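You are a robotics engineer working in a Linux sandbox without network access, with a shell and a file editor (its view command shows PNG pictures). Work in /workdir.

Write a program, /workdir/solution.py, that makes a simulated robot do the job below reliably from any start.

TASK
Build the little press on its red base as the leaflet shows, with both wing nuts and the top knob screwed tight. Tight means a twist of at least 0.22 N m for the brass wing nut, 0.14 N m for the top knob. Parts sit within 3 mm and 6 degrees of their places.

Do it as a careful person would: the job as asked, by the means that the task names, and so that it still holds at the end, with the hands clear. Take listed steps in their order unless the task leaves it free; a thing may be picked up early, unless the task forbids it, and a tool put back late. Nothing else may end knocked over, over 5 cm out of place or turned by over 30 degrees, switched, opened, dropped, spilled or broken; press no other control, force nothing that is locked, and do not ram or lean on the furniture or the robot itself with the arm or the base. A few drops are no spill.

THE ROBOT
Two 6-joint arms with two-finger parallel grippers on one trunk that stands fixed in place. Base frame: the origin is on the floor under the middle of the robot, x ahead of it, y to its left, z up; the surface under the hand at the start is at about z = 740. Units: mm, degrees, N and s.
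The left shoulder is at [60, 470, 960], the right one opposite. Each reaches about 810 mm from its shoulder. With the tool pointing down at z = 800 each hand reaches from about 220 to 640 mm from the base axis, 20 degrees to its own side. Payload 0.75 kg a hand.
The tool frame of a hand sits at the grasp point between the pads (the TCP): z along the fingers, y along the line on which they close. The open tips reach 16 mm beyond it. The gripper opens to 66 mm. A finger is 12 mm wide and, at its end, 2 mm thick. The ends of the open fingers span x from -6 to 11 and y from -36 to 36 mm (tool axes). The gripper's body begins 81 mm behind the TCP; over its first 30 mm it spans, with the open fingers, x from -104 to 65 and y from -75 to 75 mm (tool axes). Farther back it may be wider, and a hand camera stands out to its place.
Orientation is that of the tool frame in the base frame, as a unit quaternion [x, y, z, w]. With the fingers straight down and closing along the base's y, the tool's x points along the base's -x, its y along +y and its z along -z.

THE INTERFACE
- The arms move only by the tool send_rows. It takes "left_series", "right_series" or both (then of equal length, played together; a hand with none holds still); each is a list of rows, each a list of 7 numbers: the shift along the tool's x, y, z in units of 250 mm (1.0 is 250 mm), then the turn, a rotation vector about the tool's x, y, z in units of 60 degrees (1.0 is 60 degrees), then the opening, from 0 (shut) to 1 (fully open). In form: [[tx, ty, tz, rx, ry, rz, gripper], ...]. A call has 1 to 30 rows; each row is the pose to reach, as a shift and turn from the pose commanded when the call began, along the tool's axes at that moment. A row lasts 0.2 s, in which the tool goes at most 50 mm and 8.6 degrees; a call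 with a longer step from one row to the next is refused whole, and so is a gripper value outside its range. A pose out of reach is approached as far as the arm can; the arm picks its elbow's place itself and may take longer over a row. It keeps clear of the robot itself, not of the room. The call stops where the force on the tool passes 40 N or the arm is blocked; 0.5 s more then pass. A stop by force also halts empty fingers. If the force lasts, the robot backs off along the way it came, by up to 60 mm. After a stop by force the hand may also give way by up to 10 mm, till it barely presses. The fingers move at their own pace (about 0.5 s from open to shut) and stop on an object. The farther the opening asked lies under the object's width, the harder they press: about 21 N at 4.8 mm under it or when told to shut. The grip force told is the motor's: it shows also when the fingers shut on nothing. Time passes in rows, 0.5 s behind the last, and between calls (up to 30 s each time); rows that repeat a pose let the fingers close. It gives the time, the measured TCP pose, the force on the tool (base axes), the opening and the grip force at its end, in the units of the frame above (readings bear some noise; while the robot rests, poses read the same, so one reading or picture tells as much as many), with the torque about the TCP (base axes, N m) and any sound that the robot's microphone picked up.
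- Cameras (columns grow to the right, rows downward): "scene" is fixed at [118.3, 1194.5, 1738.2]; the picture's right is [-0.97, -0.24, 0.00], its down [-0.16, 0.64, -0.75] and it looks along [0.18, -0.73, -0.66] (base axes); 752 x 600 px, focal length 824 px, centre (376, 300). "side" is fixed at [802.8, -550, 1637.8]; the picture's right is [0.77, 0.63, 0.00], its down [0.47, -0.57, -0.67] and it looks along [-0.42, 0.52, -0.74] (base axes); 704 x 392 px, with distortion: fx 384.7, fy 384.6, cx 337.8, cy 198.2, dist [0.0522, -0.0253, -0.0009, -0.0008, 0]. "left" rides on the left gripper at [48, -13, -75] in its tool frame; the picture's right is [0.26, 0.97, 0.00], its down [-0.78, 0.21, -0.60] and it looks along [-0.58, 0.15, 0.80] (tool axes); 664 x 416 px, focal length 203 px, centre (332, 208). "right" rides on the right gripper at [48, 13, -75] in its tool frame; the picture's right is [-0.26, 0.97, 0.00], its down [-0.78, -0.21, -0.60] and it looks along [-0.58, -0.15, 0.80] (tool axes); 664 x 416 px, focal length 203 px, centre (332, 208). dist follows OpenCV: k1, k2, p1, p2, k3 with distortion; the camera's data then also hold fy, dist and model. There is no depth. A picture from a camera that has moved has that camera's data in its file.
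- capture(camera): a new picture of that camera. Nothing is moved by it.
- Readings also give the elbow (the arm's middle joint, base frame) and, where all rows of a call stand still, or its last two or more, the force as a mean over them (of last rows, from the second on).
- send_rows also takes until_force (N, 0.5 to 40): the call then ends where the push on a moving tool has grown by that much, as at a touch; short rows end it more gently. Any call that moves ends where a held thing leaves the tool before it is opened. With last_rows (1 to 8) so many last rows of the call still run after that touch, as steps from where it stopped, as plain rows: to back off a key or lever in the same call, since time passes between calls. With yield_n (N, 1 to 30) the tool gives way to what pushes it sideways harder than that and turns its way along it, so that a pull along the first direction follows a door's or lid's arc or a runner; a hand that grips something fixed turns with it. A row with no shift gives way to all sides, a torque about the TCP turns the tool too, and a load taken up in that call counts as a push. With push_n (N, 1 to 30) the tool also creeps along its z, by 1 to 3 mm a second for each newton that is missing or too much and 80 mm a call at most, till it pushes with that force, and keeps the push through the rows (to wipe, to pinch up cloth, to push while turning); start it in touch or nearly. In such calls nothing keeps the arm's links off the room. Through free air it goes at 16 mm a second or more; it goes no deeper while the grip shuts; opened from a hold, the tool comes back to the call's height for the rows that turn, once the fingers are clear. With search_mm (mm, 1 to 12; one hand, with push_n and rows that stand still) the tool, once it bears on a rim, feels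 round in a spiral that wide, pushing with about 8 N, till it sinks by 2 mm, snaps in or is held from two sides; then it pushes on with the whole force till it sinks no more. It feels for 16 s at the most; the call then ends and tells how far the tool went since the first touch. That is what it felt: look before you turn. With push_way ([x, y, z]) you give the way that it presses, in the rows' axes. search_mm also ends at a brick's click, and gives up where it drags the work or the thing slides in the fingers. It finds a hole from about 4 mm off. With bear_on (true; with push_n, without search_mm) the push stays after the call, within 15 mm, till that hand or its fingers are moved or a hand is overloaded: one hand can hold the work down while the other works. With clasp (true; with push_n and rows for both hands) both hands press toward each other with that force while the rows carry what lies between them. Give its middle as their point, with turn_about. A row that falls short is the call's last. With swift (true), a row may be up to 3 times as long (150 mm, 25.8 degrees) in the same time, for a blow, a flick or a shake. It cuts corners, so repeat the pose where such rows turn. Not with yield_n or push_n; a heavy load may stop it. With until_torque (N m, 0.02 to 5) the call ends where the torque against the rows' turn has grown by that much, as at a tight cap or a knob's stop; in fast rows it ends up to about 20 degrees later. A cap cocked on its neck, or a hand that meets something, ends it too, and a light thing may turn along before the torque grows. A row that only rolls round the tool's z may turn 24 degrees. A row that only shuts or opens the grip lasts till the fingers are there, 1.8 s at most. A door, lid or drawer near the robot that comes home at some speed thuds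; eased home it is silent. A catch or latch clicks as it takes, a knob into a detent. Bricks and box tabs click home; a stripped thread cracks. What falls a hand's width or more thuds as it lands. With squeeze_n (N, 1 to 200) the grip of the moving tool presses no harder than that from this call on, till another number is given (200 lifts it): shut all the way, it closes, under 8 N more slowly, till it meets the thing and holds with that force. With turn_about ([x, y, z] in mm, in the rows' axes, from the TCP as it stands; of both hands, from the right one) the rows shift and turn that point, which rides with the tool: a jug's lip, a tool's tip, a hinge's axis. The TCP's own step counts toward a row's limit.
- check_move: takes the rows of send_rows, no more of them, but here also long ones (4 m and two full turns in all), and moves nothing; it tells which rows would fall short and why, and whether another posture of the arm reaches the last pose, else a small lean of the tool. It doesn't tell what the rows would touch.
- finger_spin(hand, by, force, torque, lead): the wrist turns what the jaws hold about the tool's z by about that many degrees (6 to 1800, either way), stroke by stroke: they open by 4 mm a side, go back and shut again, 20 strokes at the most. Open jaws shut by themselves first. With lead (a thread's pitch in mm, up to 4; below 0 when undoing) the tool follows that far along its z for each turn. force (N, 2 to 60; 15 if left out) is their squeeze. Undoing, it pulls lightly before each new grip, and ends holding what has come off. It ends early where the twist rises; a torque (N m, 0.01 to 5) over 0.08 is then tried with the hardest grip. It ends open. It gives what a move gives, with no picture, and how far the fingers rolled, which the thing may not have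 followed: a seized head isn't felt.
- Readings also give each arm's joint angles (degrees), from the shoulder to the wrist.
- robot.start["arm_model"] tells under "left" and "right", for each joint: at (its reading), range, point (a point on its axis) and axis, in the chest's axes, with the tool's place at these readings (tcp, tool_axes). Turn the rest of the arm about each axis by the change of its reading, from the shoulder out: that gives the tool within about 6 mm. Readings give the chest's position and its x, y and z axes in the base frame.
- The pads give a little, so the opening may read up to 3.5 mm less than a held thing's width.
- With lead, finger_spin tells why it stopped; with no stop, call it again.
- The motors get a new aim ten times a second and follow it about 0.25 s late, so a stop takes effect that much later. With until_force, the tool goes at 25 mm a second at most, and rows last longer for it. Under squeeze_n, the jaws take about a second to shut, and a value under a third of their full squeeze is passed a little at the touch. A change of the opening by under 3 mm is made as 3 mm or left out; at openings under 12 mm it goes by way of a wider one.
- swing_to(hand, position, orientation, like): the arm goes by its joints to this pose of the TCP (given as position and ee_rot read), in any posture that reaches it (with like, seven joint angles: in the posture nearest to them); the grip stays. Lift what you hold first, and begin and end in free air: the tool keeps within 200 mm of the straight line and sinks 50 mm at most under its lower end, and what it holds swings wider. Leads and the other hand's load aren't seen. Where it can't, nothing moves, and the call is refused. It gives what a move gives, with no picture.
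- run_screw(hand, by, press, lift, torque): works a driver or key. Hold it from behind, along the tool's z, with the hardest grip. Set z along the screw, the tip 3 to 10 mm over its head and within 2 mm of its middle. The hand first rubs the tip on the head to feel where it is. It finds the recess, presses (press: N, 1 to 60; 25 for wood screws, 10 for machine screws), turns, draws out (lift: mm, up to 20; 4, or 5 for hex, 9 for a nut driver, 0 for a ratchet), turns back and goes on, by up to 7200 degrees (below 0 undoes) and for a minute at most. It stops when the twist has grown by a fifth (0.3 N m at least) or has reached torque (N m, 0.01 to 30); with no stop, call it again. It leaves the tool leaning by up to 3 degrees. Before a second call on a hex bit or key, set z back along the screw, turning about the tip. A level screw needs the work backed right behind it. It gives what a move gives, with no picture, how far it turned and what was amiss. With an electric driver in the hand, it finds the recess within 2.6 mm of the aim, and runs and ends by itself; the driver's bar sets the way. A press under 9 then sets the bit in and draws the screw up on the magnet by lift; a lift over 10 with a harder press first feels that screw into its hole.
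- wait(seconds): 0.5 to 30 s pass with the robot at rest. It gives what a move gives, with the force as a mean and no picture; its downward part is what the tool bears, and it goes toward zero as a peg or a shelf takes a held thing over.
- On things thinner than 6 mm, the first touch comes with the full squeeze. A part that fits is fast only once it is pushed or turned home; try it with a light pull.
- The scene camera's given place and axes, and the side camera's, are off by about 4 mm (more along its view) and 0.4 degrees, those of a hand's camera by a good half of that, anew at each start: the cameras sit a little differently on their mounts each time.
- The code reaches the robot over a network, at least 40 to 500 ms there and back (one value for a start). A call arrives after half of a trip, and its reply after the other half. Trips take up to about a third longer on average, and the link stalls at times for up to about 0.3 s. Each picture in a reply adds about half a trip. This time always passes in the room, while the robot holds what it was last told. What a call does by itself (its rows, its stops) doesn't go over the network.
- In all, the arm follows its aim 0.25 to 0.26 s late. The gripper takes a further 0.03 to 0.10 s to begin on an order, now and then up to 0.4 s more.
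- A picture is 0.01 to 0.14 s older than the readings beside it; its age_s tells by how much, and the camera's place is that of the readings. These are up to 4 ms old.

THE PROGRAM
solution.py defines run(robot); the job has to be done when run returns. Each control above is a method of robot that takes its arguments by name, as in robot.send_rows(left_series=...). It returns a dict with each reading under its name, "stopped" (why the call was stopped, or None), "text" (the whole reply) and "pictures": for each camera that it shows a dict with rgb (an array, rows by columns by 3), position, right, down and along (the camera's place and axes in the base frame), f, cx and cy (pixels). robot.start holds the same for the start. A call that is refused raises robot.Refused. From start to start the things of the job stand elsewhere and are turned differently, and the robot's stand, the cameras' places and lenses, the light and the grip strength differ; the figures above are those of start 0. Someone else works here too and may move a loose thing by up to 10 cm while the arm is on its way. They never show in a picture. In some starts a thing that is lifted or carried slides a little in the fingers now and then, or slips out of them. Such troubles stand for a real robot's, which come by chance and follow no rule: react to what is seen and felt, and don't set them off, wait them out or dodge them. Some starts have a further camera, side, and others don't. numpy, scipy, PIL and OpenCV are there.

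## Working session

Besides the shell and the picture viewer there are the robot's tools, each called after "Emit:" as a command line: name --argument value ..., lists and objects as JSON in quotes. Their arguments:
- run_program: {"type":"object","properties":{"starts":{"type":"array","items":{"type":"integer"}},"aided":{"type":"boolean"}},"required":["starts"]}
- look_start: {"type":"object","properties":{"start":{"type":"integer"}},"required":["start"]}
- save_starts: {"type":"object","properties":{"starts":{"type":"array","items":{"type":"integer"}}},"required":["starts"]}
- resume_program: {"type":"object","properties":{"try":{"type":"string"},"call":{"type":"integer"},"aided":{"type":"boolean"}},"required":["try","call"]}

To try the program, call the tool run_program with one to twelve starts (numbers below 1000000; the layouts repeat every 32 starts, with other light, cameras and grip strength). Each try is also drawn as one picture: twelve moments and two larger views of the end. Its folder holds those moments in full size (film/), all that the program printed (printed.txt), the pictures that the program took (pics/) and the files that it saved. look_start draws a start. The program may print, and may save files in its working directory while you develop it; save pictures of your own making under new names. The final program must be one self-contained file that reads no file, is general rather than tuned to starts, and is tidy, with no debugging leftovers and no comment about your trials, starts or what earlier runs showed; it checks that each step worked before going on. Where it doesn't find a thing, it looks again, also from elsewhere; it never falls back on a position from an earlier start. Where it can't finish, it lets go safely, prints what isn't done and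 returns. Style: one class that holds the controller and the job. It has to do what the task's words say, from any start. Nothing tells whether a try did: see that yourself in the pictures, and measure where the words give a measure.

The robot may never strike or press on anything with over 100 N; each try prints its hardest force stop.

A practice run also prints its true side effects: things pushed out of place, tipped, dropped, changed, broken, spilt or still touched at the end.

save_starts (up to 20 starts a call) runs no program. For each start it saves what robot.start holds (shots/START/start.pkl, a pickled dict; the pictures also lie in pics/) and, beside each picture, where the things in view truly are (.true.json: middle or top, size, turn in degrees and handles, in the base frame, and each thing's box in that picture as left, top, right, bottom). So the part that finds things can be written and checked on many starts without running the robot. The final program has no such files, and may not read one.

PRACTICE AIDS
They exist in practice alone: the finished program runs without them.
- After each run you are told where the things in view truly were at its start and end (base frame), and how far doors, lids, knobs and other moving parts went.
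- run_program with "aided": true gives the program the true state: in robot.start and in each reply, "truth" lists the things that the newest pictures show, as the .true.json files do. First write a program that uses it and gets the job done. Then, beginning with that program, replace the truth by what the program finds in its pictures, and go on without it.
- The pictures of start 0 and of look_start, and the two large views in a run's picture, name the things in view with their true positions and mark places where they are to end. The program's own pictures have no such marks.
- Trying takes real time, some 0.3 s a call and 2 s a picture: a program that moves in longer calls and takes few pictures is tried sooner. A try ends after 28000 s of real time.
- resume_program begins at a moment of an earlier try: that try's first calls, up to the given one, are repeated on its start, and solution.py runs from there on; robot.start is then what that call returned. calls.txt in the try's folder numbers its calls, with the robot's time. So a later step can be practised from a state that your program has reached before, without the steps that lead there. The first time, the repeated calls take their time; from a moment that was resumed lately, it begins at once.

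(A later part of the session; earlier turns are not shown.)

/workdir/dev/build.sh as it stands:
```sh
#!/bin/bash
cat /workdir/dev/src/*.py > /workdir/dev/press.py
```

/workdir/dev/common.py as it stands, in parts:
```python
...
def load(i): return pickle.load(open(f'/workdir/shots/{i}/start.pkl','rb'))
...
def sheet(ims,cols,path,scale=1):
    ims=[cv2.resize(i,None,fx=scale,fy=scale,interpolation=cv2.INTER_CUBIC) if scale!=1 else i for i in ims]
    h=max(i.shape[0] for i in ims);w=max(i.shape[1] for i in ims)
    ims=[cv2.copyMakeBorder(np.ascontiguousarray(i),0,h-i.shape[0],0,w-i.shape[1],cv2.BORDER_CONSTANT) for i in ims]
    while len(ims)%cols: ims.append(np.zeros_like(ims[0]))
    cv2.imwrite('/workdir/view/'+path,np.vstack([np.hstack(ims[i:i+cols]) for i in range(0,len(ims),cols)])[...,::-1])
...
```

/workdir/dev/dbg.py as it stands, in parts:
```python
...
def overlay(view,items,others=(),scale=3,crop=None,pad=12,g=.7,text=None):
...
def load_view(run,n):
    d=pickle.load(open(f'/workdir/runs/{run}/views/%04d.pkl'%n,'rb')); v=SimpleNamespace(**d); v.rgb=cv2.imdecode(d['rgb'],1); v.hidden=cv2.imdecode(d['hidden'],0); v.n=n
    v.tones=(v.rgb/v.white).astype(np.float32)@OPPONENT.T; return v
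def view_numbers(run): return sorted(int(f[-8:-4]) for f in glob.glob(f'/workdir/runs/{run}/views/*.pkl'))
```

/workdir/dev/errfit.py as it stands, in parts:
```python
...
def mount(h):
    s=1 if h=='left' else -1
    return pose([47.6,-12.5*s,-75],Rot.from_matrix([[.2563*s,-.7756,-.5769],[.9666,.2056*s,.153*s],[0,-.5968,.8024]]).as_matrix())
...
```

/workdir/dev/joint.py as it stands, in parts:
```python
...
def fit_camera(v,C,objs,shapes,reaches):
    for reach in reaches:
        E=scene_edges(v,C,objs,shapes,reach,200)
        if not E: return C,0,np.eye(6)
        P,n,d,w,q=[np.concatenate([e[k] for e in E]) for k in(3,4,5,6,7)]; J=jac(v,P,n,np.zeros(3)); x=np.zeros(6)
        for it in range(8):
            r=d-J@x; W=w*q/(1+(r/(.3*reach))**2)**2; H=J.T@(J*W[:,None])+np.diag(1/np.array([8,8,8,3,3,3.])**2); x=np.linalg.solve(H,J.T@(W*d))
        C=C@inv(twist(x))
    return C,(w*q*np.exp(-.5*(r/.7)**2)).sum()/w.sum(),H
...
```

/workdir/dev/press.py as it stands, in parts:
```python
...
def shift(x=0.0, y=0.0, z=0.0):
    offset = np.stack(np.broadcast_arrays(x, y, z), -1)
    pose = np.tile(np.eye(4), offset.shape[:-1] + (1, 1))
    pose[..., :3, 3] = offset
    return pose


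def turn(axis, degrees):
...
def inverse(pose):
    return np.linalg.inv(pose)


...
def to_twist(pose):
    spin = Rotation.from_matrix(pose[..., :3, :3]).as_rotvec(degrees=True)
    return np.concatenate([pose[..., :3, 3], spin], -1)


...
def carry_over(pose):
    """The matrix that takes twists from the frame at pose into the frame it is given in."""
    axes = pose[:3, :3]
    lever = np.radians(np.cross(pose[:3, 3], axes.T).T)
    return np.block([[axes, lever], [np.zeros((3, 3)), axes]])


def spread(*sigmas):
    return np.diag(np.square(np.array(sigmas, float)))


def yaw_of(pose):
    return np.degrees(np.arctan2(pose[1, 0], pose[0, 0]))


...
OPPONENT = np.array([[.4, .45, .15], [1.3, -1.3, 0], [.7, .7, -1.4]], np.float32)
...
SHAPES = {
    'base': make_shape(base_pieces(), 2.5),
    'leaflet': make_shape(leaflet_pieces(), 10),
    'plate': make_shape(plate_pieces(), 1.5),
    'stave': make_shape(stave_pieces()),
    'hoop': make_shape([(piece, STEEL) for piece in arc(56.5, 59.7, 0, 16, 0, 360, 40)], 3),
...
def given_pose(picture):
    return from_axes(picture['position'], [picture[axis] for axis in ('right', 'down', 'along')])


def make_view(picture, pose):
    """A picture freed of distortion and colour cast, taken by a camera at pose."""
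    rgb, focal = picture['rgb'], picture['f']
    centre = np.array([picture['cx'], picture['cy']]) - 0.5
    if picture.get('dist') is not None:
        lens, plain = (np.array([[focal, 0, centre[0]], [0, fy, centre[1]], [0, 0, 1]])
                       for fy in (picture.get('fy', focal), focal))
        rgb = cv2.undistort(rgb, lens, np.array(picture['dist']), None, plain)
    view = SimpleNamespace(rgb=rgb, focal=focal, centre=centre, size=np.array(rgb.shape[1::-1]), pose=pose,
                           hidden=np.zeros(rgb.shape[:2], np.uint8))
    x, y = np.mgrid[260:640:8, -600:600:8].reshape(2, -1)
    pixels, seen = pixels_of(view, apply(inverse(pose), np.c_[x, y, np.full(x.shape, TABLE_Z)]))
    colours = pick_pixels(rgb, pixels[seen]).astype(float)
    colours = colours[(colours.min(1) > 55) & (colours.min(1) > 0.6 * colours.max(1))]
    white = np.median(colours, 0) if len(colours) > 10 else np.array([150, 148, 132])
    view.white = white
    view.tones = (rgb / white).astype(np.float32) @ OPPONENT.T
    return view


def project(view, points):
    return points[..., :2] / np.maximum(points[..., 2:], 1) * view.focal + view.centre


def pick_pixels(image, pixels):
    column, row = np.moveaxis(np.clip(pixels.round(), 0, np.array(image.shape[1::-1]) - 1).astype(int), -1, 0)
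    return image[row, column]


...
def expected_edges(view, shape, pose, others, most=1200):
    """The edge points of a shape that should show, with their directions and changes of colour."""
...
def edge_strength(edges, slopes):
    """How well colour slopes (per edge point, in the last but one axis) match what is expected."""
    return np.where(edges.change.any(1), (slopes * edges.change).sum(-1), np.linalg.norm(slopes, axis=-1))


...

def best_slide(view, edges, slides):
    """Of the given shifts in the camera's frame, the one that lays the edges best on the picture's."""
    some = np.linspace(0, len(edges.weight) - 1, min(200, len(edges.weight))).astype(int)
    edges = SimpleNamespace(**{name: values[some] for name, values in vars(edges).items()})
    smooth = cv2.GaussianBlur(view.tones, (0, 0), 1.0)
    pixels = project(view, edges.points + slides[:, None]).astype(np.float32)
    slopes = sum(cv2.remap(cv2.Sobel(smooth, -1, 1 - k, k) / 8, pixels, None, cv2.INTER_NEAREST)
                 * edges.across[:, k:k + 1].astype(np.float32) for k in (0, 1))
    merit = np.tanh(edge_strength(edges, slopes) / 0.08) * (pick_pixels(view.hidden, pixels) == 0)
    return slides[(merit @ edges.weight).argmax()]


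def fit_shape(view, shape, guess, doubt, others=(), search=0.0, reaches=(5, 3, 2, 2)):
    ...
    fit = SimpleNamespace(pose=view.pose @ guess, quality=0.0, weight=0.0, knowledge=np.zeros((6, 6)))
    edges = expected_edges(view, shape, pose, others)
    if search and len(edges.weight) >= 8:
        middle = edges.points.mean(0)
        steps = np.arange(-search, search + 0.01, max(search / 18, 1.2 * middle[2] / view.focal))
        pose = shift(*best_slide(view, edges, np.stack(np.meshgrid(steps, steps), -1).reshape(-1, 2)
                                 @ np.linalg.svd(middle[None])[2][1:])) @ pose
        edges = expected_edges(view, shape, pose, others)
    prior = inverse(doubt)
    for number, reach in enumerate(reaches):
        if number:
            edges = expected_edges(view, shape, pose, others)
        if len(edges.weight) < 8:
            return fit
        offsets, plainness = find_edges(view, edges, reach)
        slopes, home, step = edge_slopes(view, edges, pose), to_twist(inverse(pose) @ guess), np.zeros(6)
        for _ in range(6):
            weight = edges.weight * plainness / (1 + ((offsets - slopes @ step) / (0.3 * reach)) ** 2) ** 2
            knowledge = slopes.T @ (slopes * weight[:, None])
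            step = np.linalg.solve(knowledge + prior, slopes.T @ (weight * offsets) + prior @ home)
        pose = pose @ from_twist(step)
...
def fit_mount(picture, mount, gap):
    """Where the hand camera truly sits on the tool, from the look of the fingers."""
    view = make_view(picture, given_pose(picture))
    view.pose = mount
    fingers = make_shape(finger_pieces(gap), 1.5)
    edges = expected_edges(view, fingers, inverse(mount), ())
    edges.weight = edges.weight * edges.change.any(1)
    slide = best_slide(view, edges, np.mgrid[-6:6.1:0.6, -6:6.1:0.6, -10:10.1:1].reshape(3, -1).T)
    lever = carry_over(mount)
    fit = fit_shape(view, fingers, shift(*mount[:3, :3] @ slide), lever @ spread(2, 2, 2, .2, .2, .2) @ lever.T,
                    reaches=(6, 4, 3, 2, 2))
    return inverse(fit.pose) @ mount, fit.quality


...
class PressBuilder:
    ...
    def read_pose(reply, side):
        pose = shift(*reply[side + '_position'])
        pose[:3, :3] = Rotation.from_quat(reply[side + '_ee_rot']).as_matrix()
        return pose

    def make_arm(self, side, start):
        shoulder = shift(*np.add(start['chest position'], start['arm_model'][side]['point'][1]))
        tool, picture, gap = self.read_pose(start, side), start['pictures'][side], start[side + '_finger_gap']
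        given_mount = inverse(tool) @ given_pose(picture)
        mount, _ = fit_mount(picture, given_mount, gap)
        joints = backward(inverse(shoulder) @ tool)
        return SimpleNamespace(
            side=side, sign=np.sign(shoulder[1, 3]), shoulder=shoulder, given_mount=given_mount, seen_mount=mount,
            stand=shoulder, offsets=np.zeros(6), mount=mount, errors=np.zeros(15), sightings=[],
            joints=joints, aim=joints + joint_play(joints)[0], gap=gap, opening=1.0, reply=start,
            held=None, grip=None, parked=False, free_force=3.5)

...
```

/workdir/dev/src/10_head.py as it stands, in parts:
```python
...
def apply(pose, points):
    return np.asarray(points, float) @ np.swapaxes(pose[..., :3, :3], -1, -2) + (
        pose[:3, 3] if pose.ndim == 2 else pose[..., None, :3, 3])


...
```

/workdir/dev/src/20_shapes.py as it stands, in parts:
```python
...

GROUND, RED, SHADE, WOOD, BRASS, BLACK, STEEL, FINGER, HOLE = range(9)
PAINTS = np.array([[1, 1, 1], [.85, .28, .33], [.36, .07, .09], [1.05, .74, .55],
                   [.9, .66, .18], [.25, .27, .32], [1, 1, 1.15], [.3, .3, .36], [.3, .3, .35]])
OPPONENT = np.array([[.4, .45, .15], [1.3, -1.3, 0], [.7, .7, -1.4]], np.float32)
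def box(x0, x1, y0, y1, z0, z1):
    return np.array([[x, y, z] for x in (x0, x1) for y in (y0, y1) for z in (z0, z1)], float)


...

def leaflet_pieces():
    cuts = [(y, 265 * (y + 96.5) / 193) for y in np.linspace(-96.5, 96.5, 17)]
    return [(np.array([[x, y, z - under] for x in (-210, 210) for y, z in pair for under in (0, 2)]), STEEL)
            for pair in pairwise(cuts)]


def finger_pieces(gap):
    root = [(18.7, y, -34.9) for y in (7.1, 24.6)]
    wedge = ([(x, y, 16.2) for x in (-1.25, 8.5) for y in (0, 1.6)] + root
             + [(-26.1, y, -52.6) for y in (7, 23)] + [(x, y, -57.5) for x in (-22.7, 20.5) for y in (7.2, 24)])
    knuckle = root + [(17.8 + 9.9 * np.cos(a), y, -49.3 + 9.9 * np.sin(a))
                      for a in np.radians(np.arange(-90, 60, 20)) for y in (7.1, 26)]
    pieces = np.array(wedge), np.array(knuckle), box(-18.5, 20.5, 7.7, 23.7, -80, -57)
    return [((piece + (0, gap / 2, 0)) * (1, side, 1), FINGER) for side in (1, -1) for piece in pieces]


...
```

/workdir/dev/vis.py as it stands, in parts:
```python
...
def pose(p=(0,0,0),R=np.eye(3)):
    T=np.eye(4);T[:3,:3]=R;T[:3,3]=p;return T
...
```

View /workdir/view/a.png

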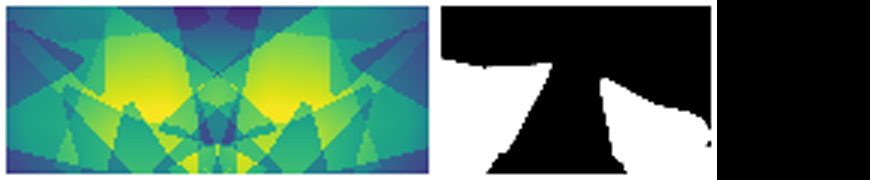

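```bash
cd /workdir/runs; sed -n '/^242 /,/^273 /p' 018_start0/printed.txt | grep tight | sed 's/  */ /g' | awk '{print $4,$6,$(NF-11),$(NF-10),$(NF-9)}' | tail -22 | tr '\n' ';'; echo; sed -n '/^258 /,/^273 /p' 018_start0/printed.txt | cut -c1-200| sed 's/  */ /g'; python - <<'E'
import pickle,numpy as np,glob
for f in sorted(glob.glob('/workdir/runs/01[3-8]*/calls.pkl')):
    m=0
    for n,name,kw,r in pickle.load(open(f,'rb')):
        for k in ('left_series','right_series'):
            if k in kw:
                a=np.array(kw[k])[:,3:6]*60; d=np.linalg.norm(np.diff(a,axis=0),axis=1)
                if len(d) and d.max()>100: print(f,n,d.max().round(),r['stopped'])
E
```

```text
0.03 106.3 -0.1 0.2] F;-0.04 109.4 0.2 0.1] F;-0.01 112.3 0.1 0.2] F;-0.03 115.5 -0. ] F;-0.03 118.1 -0. 0.4] F;-0.06 121.1 0.1 0.4] F;0.00 124.4 0.3 0.1] F;-0.04 127.4 0.2 0.1] F;-0.08 130.3 0.1 0.2] F;-0.08 133.2 -0. 0.3] F;-0.01 136.3 -0.1 0.2] F;-0.06 138.8 -0.2 0.7] F;-0.03 142.1 -0.1 0.4] F;-0.14 144.5 1. ] F;-0.16 147.4 -0.4 1.1] F;-0.20 150.5 1. ] F;-0.21 153.2 -0.3 1.3] F;-0.03 157.3 -0.1 0.2] F;-0.11 159.9 -0.2 0.6] F;-0.24 162.1 -0.2 1.4] F;-0.25 164.8 -0.4 1.7] F;-0.29 167.1 -0.6 2.4] F;
258 360s tight -0.01 roll 136.3 tip [ 1.4 -83.5 159.7] yaw 93.5 lag [ 0. -0.1 0.1 0. -0.1 0.2] F [-1.3, -1.7, -1.3] T [0.13, -0.22, 0.01] gap 25.2
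259 361s tight -0.06 roll 138.8 tip [ 1.5 -83.6 159.7] yaw 90.9 lag [ 0.1 -0.1 0.2 -0.1 -0.2 0.7] F [-1.9, -2.1, -0.6] T [0.24, -0.25, 0.06] gap 25.2
260 362s tight -0.03 roll 142.1 tip [ 1.4 -84. 159.7] yaw 87.6 lag [ 0.1 -0. -0. -0. -0.1 0.4] F [1.1, 1.1, 1.9] T [-0.03, 0.25, 0.04] gap 25.5
261 363s tight -0.14 roll 144.5 tip [ 1.6 -84.3 159.7] yaw 85.2 lag [ 0. -0. -0. 0.1 -0.2 1. ] F [0.2, -0.5, 3.1] T [0.35, -0.06, 0.15] gap 25.9
262 363s tight -0.16 roll 147.4 tip [ 1.4 -84.7 159.3] yaw 82.4 lag [-0. -0.1 0. 0.2 -0.4 1.1] F [9.5, 12.7, 6.2] T [-0.01, 0.02, 0.16] gap 25.9
263 364s tight -0.20 roll 150.5 tip [ 1.2 -85. 159.2] yaw 79.3 lag [ 0. 0. -0.1 0.1 -0.3 1. ] F [9.1, 11.0, 6.3] T [0.08, -0.11, 0.2] gap 25.9
264 365s tight -0.21 roll 153.2 tip [ 0.9 -85.3 159.2] yaw 76.6 lag [ 0. 0.1 -0.4 0. -0.3 1.3] F [2.8, 4.2, 5.0] T [0.17, -0.2, 0.21] gap 25.9
265 366s tight -0.03 roll 157.3 tip [ 0.1 -83.3 159.2] yaw 72.6 lag [-0.1 0. -0.2 -0.1 -0.1 0.2] F [-2.1, -2.0, -0.4] T [-0.1, 0.24, 0.03] gap 25.5
266 367s tight -0.11 roll 159.9 tip [ 0.2 -83.7 159.3] yaw 70.0 lag [-0.2 0.1 -0.2 0. -0.2 0.6] F [-12.1, -15.0, -2.9] T [0.29, -0.14, 0.11] gap 25.5
267 368s tight -0.24 roll 162.1 tip [ 0.1 -83.9 159.2] yaw 67.8 lag [-0.2 0.1 -0.3 0. -0.2 1.4] F [0.4, 1.1, 4.0] T [0.17, -0.24, 0.24] gap 25.9
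268 369s tight -0.25 roll 164.8 tip [ -0.5 -84.3 159.2] yaw 65.2 lag [-0.2 0.1 -0.4 0. -0.4 1.7] F [0.9, -0.2, 4.4] T [0.12, -0.22, 0.25] gap 26.3
269 369s tight -0.29 roll 167.1 tip [ -0.6 -84.5 159.3] yaw 62.9 lag [-0.2 0. -0.1 -0. -0.6 2.4] F [-10.5, -11.1, -1.2] T [0.07, -0.32, 0.29] gap 26.3
270 369s true [410 -38 897] y118 t0 z[886 909]
272 372s gap 66 -> 65.9 force 0.0
273 373s CHECKPOINT nutdone
/workdir/runs/013_start0/calls.pkl 108 352.0 None
/workdir/runs/013_start0/calls.pkl 135 352.0 None
/workdir/runs/013_start0/calls.pkl 145 352.0 None
/workdir/runs/013_start0/calls.pkl 191 352.0 None
/workdir/runs/018_start0/calls.pkl 177 339.0 None
/workdir/runs/018_start0/calls.pkl 181 339.0 None
/workdir/runs/018_start0/calls.pkl 184 339.0 None
/workdir/runs/018_start0/calls.pkl 188 339.0 None
/workdir/runs/018_start0/calls.pkl 191 339.0 None
/workdir/runs/018_start0/calls.pkl 195 339.0 None
/workdir/runs/018_start0/calls.pkl 198 339.0 None
/workdir/runs/018_start0/calls.pkl 202 339.0 None
/workdir/runs/018_start0/calls.pkl 205 339.0 None
/workdir/runs/018_start0/calls.pkl 209 339.0 None
/workdir/runs/018_start0/calls.pkl 212 339.0 None
/workdir/runs/018_start0/calls.pkl 216 339.0 None
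/workdir/runs/018_start0/calls.pkl 219 339.0 None
/workdir/runs/018_start0/calls.pkl 223 339.0 None
/workdir/runs/018_start0/calls.pkl 226 339.0 None
/workdir/runs/018_start0/calls.pkl 230 339.0 stopped in row 10 (right hand): the held thing left the tool; the commanded pose is now the measured one
/workdir/runs/018_start0/calls.pkl 374 339.0 None
/workdir/runs/018_start0/calls.pkl 377 338.0 stopped in row 15 (right hand): the torque grew by the amount asked; the commanded pose is now the measured one
```

```bash
cd /workdir/dev; cp -r src src_old; python - <<'E'
import re
p='src/30_vision.py'; s=open(p).read()
s=s.replace("""    view.white = white
    view.tones = (rgb / white).astype(np.float32) @ OPPONENT.T
    return view
""","""    view.white = white
    add_tones(view)
    return view


def add_tones(view):
    \"\"\"Brightness and two colour contrasts for each pixel, and their slopes in thousandths.\"\"\"
    view.tones = (view.rgb / view.white).astype(np.float32) @ OPPONENT.T
    smooth = cv2.GaussianBlur(view.tones, (0, 0), 1.0)
    view.slopes = [cv2.Sobel(smooth, -1, 1 - k, k, scale=125).astype(np.int16) for k in (0, 1)]
""")
a=s.index('def best_slide'); b=s.index('    prior = inverse(doubt)')
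s=s[:a]+'''def seen_from(view, bodies):
    from_base = inverse(view.pose)
    return [(shape, from_base @ pose) for shape, pose in bodies]


def slide_merits(view, edges, slides):
    """How well the edges lie on the picture's after each of the slides, which are along the base's axes."""
    pixels = project(view, edges.points + (slides @ view.pose[:3, :3])[:, None]).astype(np.float32)
    slopes = sum(cv2.remap(image, pixels, None, cv2.INTER_NEAREST) * across.astype(np.float32)[:, None]
                 for image, across in zip(view.slopes, edges.across.T / 1000))
    return np.tanh(edge_strength(edges, slopes) / 0.08) * (pick_pixels(view.hidden, pixels) == 0) @ edges.weight


def level_slides(reach, step):
    steps = np.linspace(-reach, reach, 2 * round(reach / step) + 1)
    return np.stack(np.meshgrid(steps, steps, 0), -1).reshape(-1, 3)


def search_shape(views, shape, guesses, slides, others=(), most=160):
    """The guesses, each moved by the slide that suits the pictures best, the likeliest first."""
    others, found = [seen_from(view, others) for view in views], []
    for guess in guesses:
        merits, weight = np.zeros(len(slides)), 5.0
        for view, bodies in zip(views, others):
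            edges = expected_edges(view, shape, inverse(view.pose) @ guess, bodies, most)
            if len(edges.weight):
                merits += slide_merits(view, edges, slides)
                weight += edges.weight.sum()
        found.append((merits.max() / weight, shift(*slides[merits.argmax()]) @ guess))
    return [pose for _, pose in sorted(found, key=lambda entry: -entry[0])]


def fit_shape(view, shape, guess, doubt, others=(), reaches=(5, 3, 2, 2)):
    """Fits a shape to a picture, from a guess with covariance doubt (for twists in the shape's frame)."""
    fit = SimpleNamespace(pose=guess, quality=0.0, weight=0.0, knowledge=np.zeros((6, 6)))
    others = seen_from(view, others)
    guess = pose = inverse(view.pose) @ guess
'''+s[b:]
s=s.replace("""    for number, reach in enumerate(reaches):
        if number:
            edges = expected_edges(view, shape, pose, others)
""","""    for reach in reaches:
        edges = expected_edges(view, shape, pose, others)
""")
s=s.replace("""    slide = best_slide(view, edges, np.mgrid[-6:6.1:0.6, -6:6.1:0.6, -10:10.1:1].reshape(3, -1).T)
    lever = carry_over(mount)
    fit = fit_shape(view, fingers, shift(*mount[:3, :3] @ slide), lever @ spread(2, 2, 2, .2, .2, .2) @ lever.T,
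                    reaches=(6, 4, 3, 2, 2))
    return inverse(fit.pose) @ mount, fit.quality
""","""    slides = np.mgrid[-6:6.1:0.6, -6:6.1:0.6, -10:10.1:1].reshape(3, -1).T @ mount[:3, :3].T
    merits = np.concatenate([slide_merits(view, edges, some) for some in np.array_split(slides, 10)])
    lever = carry_over(mount)
    fit = fit_shape(view, fingers, shift(*slides[merits.argmax()]), lever @ spread(2, 2, 2, .2, .2, .2) @ lever.T,
                    reaches=(6, 4, 3, 2, 2))
    return inverse(fit.pose) @ mount
""").replace("edges = expected_edges(view, fingers, inverse(mount), ())","edges = expected_edges(view, fingers, inverse(mount), (), 500)")
open(p,'w').write(s)
p='src/60_control.py'; s=open(p).read()
s=s.replace("mount, _ = fit_mount","mount = fit_mount")
open(p,'w').write(s)
p='dbg.py'; s=open(p).read()
s=s.replace("v.tones=(v.rgb/v.white).astype(np.float32)@OPPONENT.T; return v","add_tones(v); return v")
open(p,'w').write(s)
E
cp press.py press_old.py; ./build.sh
cat > t33.py <<'E'
from dbg import *
import press_old
B=pickle.load(open('bases.pkl','rb')); ims=[]; L={}
for i in range(20):
    st=load(i); t0=time.time(); d=[]
    for side in ('left','right'):
        tool=PressBuilder.read_pose(st,side); p=st['pictures'][side]; m=inverse(tool)@given_pose(p)
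        d.append(np.abs(to_twist(inverse(fit_mount(p,m,st[side+'_finger_gap']))@press_old.fit_mount(p,m,st[side+'_finger_gap'])[0])).max().round(2))
    t0=time.time()
    views=[make_view(p,given_pose(p)) for c,p in st['pictures'].items() if c in('scene','side')]
    g=search_shape(views,SHAPES['leaflet'],[B[i]@shift(350,0,0)@turn(Z,y) for y in range(-110,-69,2)],level_slides(150,4))[0]
    fs=[fit_shape(v,SHAPES['leaflet'],g,spread(10,10,5,.3,.3,2)) for v in views]; f=max(fs,key=lambda f:f.quality*f.weight); L[i]=f.pose
    print(i,d,'%.1fs'%(time.time()-t0),B[i][:2,3],(inverse(B[i])@g)[:2,3],round(yaw_of(g)),[(round(f.quality,2),round(f.weight)) for f in fs],(inverse(B[i])@f.pose)[:3,3].round(),round(yaw_of(f.pose),1))
    ims.append(overlay(views[0],[(SHAPES['leaflet'],f.pose)],(),.5,(0,0,752,600),text=str(i)))
sheet(ims,5,'a.png'); pickle.dump(L,open('leaflets.pkl','wb'))
E
python t33.py
```

```text
0 [np.float64(0.0), np.float64(0.0)] 1.1s [403.  59.] [377.63  19.74] -108 [(np.float64(0.23), 104), (np.float64(0.28), 115)] [379.  19.   0.] -107.5
1 [np.float64(0.0), np.float64(0.0)] 1.1s [406. -46.] [373.68  59.21] -92 [(np.float64(0.24), 92), (np.float64(0.47), 108)] [375.  65.   0.] -92.6
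2 [np.float64(0.0), np.float64(0.0)] 1.0s [457.  -4.] [346.05  31.58] -92 [(np.float64(0.38), 80), (np.float64(0.54), 114)] [346.  30.   0.] -93.3
3 [np.float64(0.0), np.float64(0.0)] 1.0s [454. -52.] [373.68 -82.89] -82 [(np.float64(0.47), 111), (np.float64(0.23), 91)] [374. -81.   1.] -81.9
4 [np.float64(0.0), np.float64(0.01)] 1.0s [457.  47.] [334.21  27.63] -76 [(np.float64(0.53), 108), (np.float64(0.49), 113)] [333.  34.   1.] -74.1
5 [np.float64(0.0), np.float64(0.0)] 0.8s [457. -49.] [350.   -27.63] -92 [(np.float64(0.27), 87), (np.float64(0.32), 106)] [357. -20.   2.] -91.5
6 [np.float64(0.0), np.float64(0.0)] 0.8s [445.  44.] [409.21  19.74] -90 [(np.float64(0.36), 90), (np.float64(0.48), 105)] [409.  24.   2.] -90.2
7 [np.float64(0.01), np.float64(0.0)] 0.8s [457.  -1.] [397.37 -78.95] -98 [(np.float64(0.36), 105), (np.float64(0.33), 126)] [399. -86.   1.] -98.9
8 [np.float64(0.0), np.float64(0.0)] 0.9s [397. -43.] [259.21  39.47] -78 [(np.float64(0.3), 101), (np.float64(0.39), 117)] [262.  40.   1.] -78.9
9 [np.float64(0.0), np.float64(0.01)] 1.1s [406. -46.] [409.21 -31.58] -90 [(np.float64(0.5), 124), (np.float64(0.43), 92)] [412. -38.  -0.] -90.9
10 [np.float64(0.05), np.float64(0.01)] 1.2s [409. -67.] [ 314.47 -114.47] -80 [(np.float64(0.35), 102), (np.float64(0.26), 94)] [ 315. -116.    1.] -80.1
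11 [np.float64(0.0), np.float64(0.0)] 1.5s [ 403. -145.] [369.74  47.37] -90 [(np.float64(0.44), 95), (np.float64(0.42), 89)] [372.  49.   0.] -91.0
12 [np.float64(0.02), np.float64(0.0)] 1.1s [448. 104.] [334.21 130.26] -94 [(np.float64(0.44), 105), (np.float64(0.38), 125)] [332. 128.   0.] -93.8
13 [np.float64(0.0), np.float64(0.0)] 1.0s [400.  -1.] [ 200.   -142.11] -92 [(np.float64(0.35), 99), (np.float64(0.25), 127)] [ 199. -137.   -1.] -90.3
14 [np.float64(0.0), np.float64(0.0)] 1.0s [514.   2.] [393.42  51.32] -86 [(np.float64(0.63), 122), (np.float64(0.3), 86)] [395.  49.  -1.] -85.3
15 [np.float64(0.01), np.float64(0.12)] 1.4s [ 415. -151.] [357.89  35.53] -90 [(np.float64(0.49), 105), (np.float64(0.37), 91)] [357.  40.  -0.] -88.8
16 [np.float64(0.0), np.float64(0.0)] 1.1s [502.  50.] [389.47 -94.74] -70 [(np.float64(0.33), 119), (np.float64(0.39), 116)] [388. -99.   1.] -69.7
17 [np.float64(0.01), np.float64(0.03)] 0.9s [406.  62.] [365.79  63.16] -96 [(np.float64(0.42), 101), (np.float64(0.21), 91)] [365.  60.  -2.] -95.8
18 [np.float64(0.0), np.float64(0.0)] 1.0s [451.  -1.] [393.42  11.84] -90 [(np.float64(0.47), 100), (np.float64(0.33), 121)] [392.  16.  -3.] -89.5
19 [np.float64(0.0), np.float64(0.0)] 0.8s [412.  47.] [353.95  23.68] -84 [(np.float64(0.42), 92), (np.float64(0.54), 116)] [352.  24.  -1.] -84.2
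```

View /workdir/view/a.png

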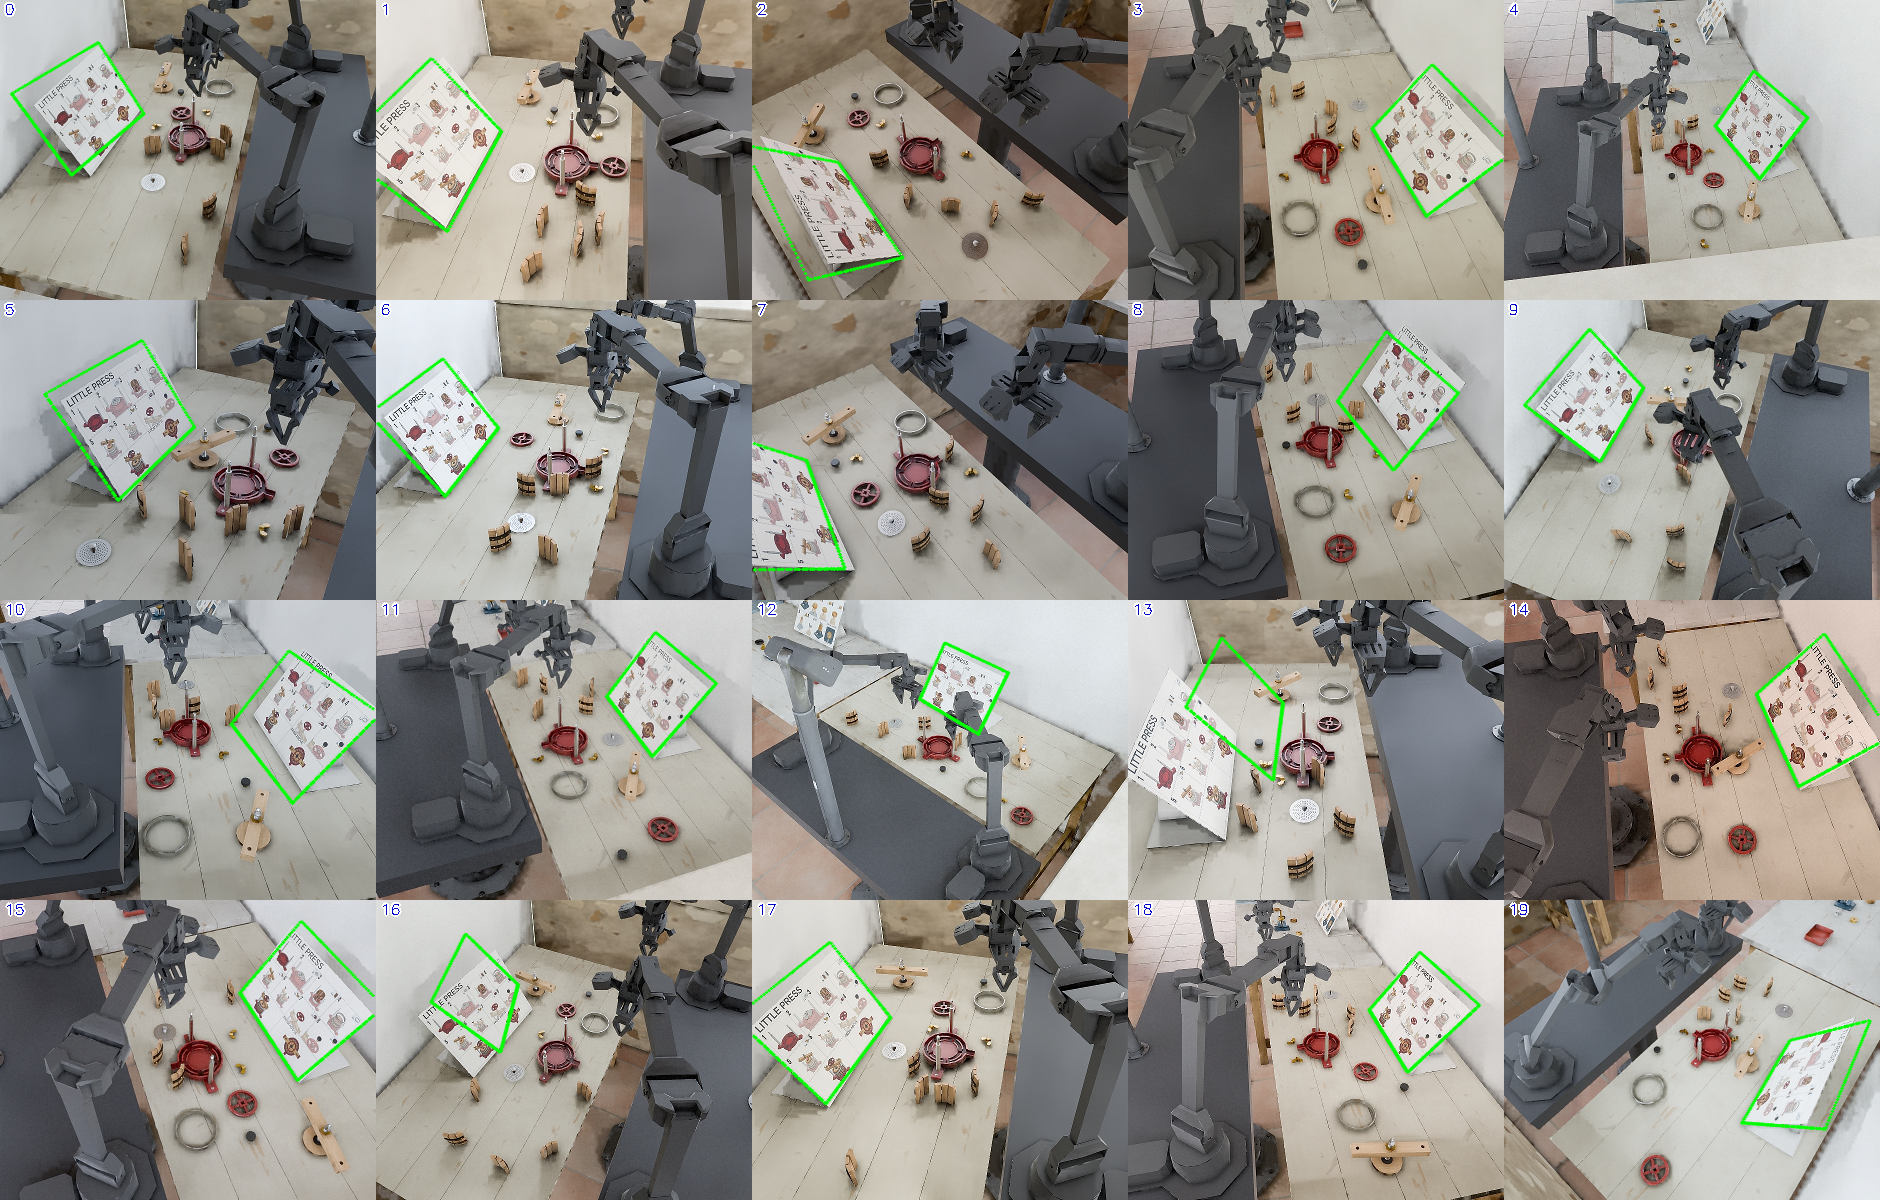

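```bash
cd /workdir/dev; python - <<'E'
p='src/20_shapes.py'; s=open(p).read()
a=s.index('def leaflet_pieces'); b=s.index('def finger_pieces')
s=s[:a]+'''def leaflet_pieces():
    slant = turn(Z, -90) @ turn(X, 65)
    return [(apply(slant, box(-210, 210, low, high, -1, 0)), PAPER) for low, high in pairwise(np.linspace(0, 297, 13))]


'''+s[b:]
open(p,'w').write(s)
p='src/10_head.py'; s=open(p).read()
s=s.replace("FINGER, HOLE = range(9)","FINGER, HOLE, PAPER = range(10)").replace("[.3, .3, .35]])","[.3, .3, .35], [1.3, 1.3, 1.45]])")
open(p,'w').write(s)
E
grep -n "GROUND, RED" src/*.py; ./build.sh
cat > t33.py <<'E'
from dbg import *
B=pickle.load(open('bases.pkl','rb')); ims=[]; L={}
for i in range(20):
    st=load(i); t0=time.time()
    views=[make_view(p,given_pose(p)) for c,p in st['pictures'].items() if c in('scene','side')]
    g=search_shape(views[:1],SHAPES['leaflet'],[B[i]@shift(290,0,0)@turn(Z,y) for y in range(-16,17,2)],level_slides(120,4))[0]
    fs=[fit_shape(v,SHAPES['leaflet'],g,spread(10,10,5,.3,3,2)) for v in views]; f=max(fs,key=lambda f:f.quality*f.weight); L[i]=f.pose
    print(i,'%.1fs'%(time.time()-t0),B[i][:2,3],(inverse(B[i])@g)[:2,3],round(yaw_of(g)),[(round(float(f.quality),2),round(f.weight)) for f in fs],to_twist(inverse(B[i])@f.pose).round())
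    ims.append(overlay(views[0],[(SHAPES['leaflet'],f.pose)],(),.5,(0,0,752,600),text=str(i)))
sheet(ims,5,'a.png',.7); pickle.dump(L,open('leaflets.pkl','wb'))
E
python t33.py
```

```text
src/20_shapes.py:3:GROUND, RED, SHADE, WOOD, BRASS, BLACK, STEEL, FINGER, HOLE = range(9)Traceback (most recent call last):
  File "/workdir/dev/t33.py", line 1, in <module>
    from dbg import *
  File "/workdir/dev/dbg.py", line 2, in <module>
    import press
  File "/workdir/dev/press.py", line 288, in <module>
    'leaflet': make_shape(leaflet_pieces(), 10),
                          ~~~~~~~~~~~~~~^^
  File "/workdir/dev/press.py", line 273, in leaflet_pieces
    return [(apply(slant, box(-210, 210, low, high, -1, 0)), PAPER) for low, high in pairwise(np.linspace(0, 297, 13))]
                                                             ^^^^^
NameError: name 'PAPER' is not defined
```

```bash
cd /workdir/dev; python - <<'E'
p='src/20_shapes.py'; s=open(p).read()
s=s.replace("FINGER, HOLE = range(9)","FINGER, HOLE, PAPER = range(10)").replace("[.3, .3, .35]])","[.3, .3, .35], [1.3, 1.3, 1.45]])")
open(p,'w').write(s)
E
./build.sh; python t33.py
```

```text
0 0.4s [403.  59.] [270.  56.] 4 [(0.37, 111), (0.15, 137)] [270.  54.   1.  -0.   1.   4.]
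1 0.3s [406. -46.] [338. -68.] 12 [(0.23, 99), (0.1, 146)] [338. -67.  -0.   0.   0.  13.]
2 0.3s [457.  -4.] [274.  32.] 6 [(0.34, 98), (0.19, 143)] [275.  32.  -1.  -0.  -0.   6.]
3 0.3s [454. -52.] [306. -96.] 4 [(0.32, 142), (0.14, 116)] [302. -95.  -0.  -0.   2.   5.]
4 0.3s [457.  47.] [266.  -4.] 16 [(0.65, 128), (0.66, 135)] [246.  -3.  11.  -1.   5.  16.]
5 0.3s [457. -49.] [262. -40.] 2 [(0.39, 109), (0.33, 125)] [259. -38.   1.   0.   1.   1.]
6 0.3s [445.  44.] [310. -32.] 0 [(0.34, 113), (0.28, 126)] [310. -35.  -1.   0.   1.  -0.]
7 0.3s [457.  -1.] [ 290. -116.] -6 [(0.44, 70), (0.25, 136)] [ 292. -113.   -1.   -0.   -1.   -5.]
8 0.3s [397. -43.] [314.  96.] -6 [(0.37, 112), (0.44, 128)] [311.  89.  -1.   0.   0.  -2.]
9 0.3s [406. -46.] [314. -28.] 0 [(0.4, 143), (0.33, 116)] [314. -32.  -2.  -0.   2.  -0.]
10 0.3s [409. -67.] [338. -96.] -10 [(0.27, 99), (0.07, 112)] [341. -98.  -1.  -0.  -1. -10.]
11 0.3s [ 403. -145.] [314.  28.] -12 [(0.32, 108), (0.18, 60)] [312.  30.   1.   0.   1. -12.]
12 0.3s [448. 104.] [178.  92.] -6 [(0.34, 136), (0.07, 137)] [175.  98.  -1.   0.   3.  -6.]
13 0.3s [400.  -1.] [226.  80.] 6 [(0.44, 94), (0.39, 139)] [229.  88.   0.  -0.   4.   6.]
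14 0.3s [514.   2.] [326.  32.] 2 [(0.34, 144), (0.36, 170)] [322.  32.   1.   0.  -1.   4.]
15 0.3s [ 415. -151.] [262.  32.] 0 [(0.4, 138), (0.37, 117)] [260.  36.  -1.   0.   3.   1.]
16 0.4s [502.  50.] [258.   4.] -4 [(0.78, 144), (0.2, 116)] [246.   1.   5.  -0.   4.  -4.]
17 0.4s [406.  62.] [266.  92.] -2 [(0.43, 134), (0.32, 168)] [266.  89.  -1.   0.   1.  -2.]
18 0.4s [451.  -1.] [294. 100.] 0 [(0.4, 115), (0.27, 137)] [292. 100.   0.   0.   1.   1.]
19 0.5s [412.  47.] [278.   0.] 6 [(0.38, 108), (0.59, 142)] [267.  11.   1.  -0.   3.   6.]
```

View /workdir/view/a.png

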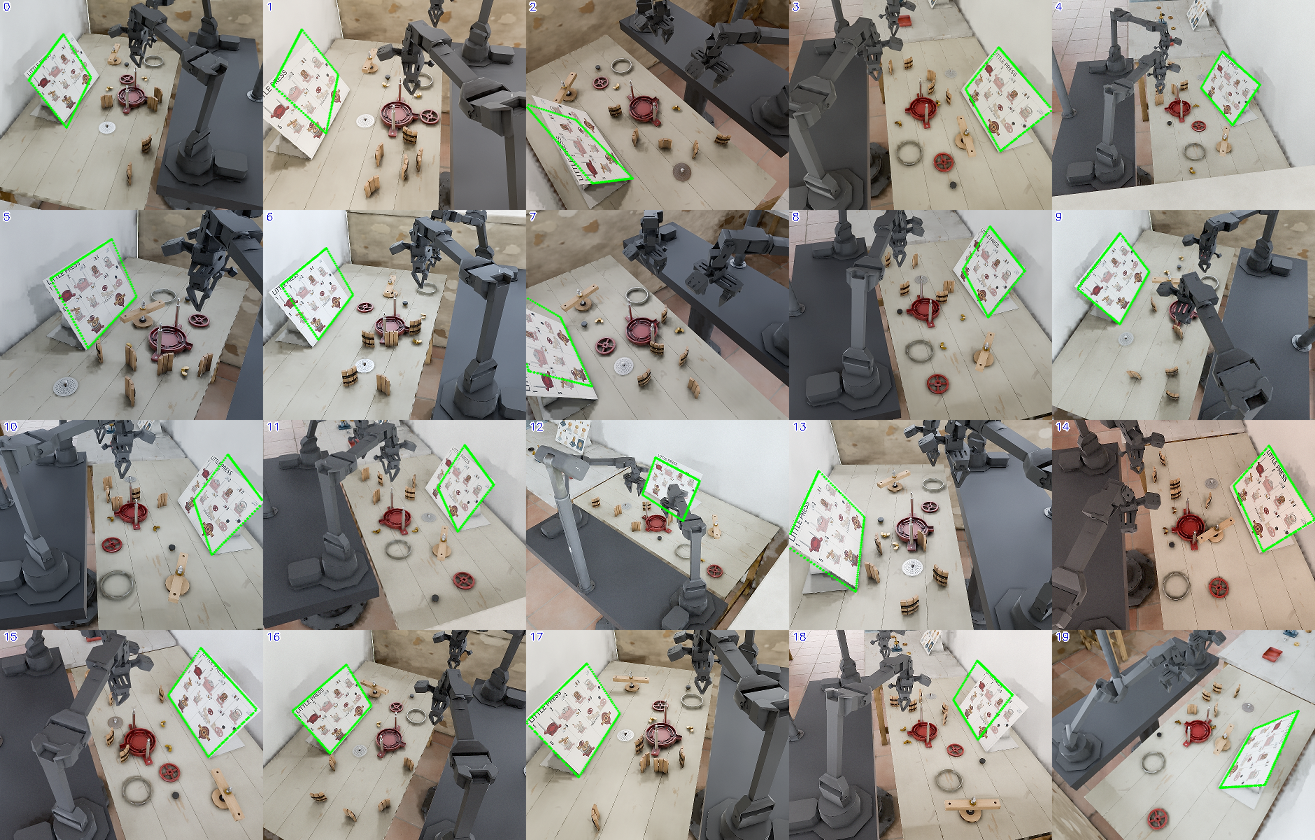

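```bash
cd /workdir/dev; sed -i 's/turn(X, 65)/turn(X, 60)/' src/20_shapes.py; ./build.sh; sed -i 's/views\[:1\]/views[:NV]/; s/shift(290,0,0)/shift(280,0,0)/; s/range(-16,17,2)/range(-20,21,2)/; s/^B=/import sys; NV=int(sys.argv[1]); B=/' t33.py; python t33.py 1 | cut -c1-60 > a.txt; python t33.py 2 > b.txt; paste <(cut -d']' -f2,3 a.txt | cut -d'(' -f1) b.txt
```

```text
 [260.  32.] -6 [	0 1.2s [403.  59.] [260.  36.] -6 [(0.52, 124), (0.46, 169)] [264.  43.   2.   0.  -1.  -6.]
 [284.  60.] -4 [	1 0.9s [406. -46.] [284.  60.] -4 [(0.54, 118), (0.67, 127)] [273.  57.   8.  -0.   1.  -3.]
 [248.  28.] -4 [	2 0.8s [457.  -4.] [248.  28.] -4 [(0.82, 107), (0.79, 142)] [247.  27.   3.  -0.   2.  -3.]
 [ 284. -100.] 8 [	3 0.9s [454. -52.] [ 272. -104.] 8 [(0.52, 145), (0.69, 119)] [ 270. -101.    4.   -0.    1.    8.]
 [248.   0.] 16 [	4 0.8s [457.  47.] [252.   4.] 16 [(0.75, 130), (0.64, 135)] [252.   5.  -3.   0.  -0.  17.]
 [272. -32.] 0 [	5 0.8s [457. -49.] [268. -28.] 0 [(0.73, 117), (0.72, 128)] [261. -33.  11.  -0.   1.   0.]
 [320.  12.] 0 [	6 0.8s [445.  44.] [312.  16.] 0 [(0.81, 116), (0.57, 123)] [302.  31.  11.   0.   1.   0.]
 [296. -56.] -6 [	7 0.8s [457.  -1.] [296. -56.] -6 [(0.82, 78), (0.76, 138)] [294. -54.   8.   0.   1.  -6.]
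 [284. 104.] 6 [	8 0.8s [397. -43.] [284. 104.] 6 [(0.71, 127), (0.66, 107)] [284. 105.  -1.   0.   0.   6.]
 [320. -36.] -2 [	9 1.1s [406. -46.] [312. -36.] 0 [(0.63, 143), (0.7, 122)] [316. -35.  -2.  -0.  -2.  -1.]
 [308. -84.] 2 [	10 0.9s [409. -67.] [ 276. -108.] 2 [(0.41, 121), (0.77, 99)] [ 275. -108.    5.   -0.    1.    3.]
 [272.  36.] 0 [	11 1.0s [ 403. -145.] [272.  32.] 0 [(0.52, 119), (0.72, 120)] [270.  25.   3.   0.   0.  -0.]
 [168.  96.] -4 [	12 1.0s [448. 104.] [240. 104.] -4 [(0.34, 138), (0.76, 139)] [232. 109.   5.  -0.   1.  -4.]
 [236.  68.] 6 [	13 0.9s [400.  -1.] [224.  88.] 6 [(0.36, 104), (0.51, 140)] [233.  86.   6.  -0.   0.   5.]
 [304.  28.] 4 [	14 1.3s [514.   2.] [ 292. -112.] 20 [(0.2, 116), (0.26, 207)] [ 292. -112.    0.   -0.    0.   20.]
 [264.  28.] 0 [	15 1.2s [ 415. -151.] [256.  28.] 2 [(0.54, 141), (0.78, 110)] [255.  26.   2.  -0.   0.   1.]
 [244.   0.] -6 [	16 1.0s [502.  50.] [236.   4.] -4 [(0.64, 145), (0.73, 122)] [239.   3.  -1.  -0.  -2.  -4.]
 [268.  76.] -2 [	17 1.0s [406.  62.] [264.  80.] -2 [(0.66, 134), (0.78, 125)] [262.  84.   4.   0.   1.  -2.]
 [300.   4.] 2 [	18 0.9s [451.  -1.] [292.  -4.] 2 [(0.62, 123), (0.55, 132)] [294.  -1.   2.  -0.   1.   1.]
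 [256.   4.] 6 [	19 0.9s [412.  47.] [256.   4.] 6 [(0.78, 111), (0.72, 144)] [254.   8.   4.  -0.   2.   6.]
```

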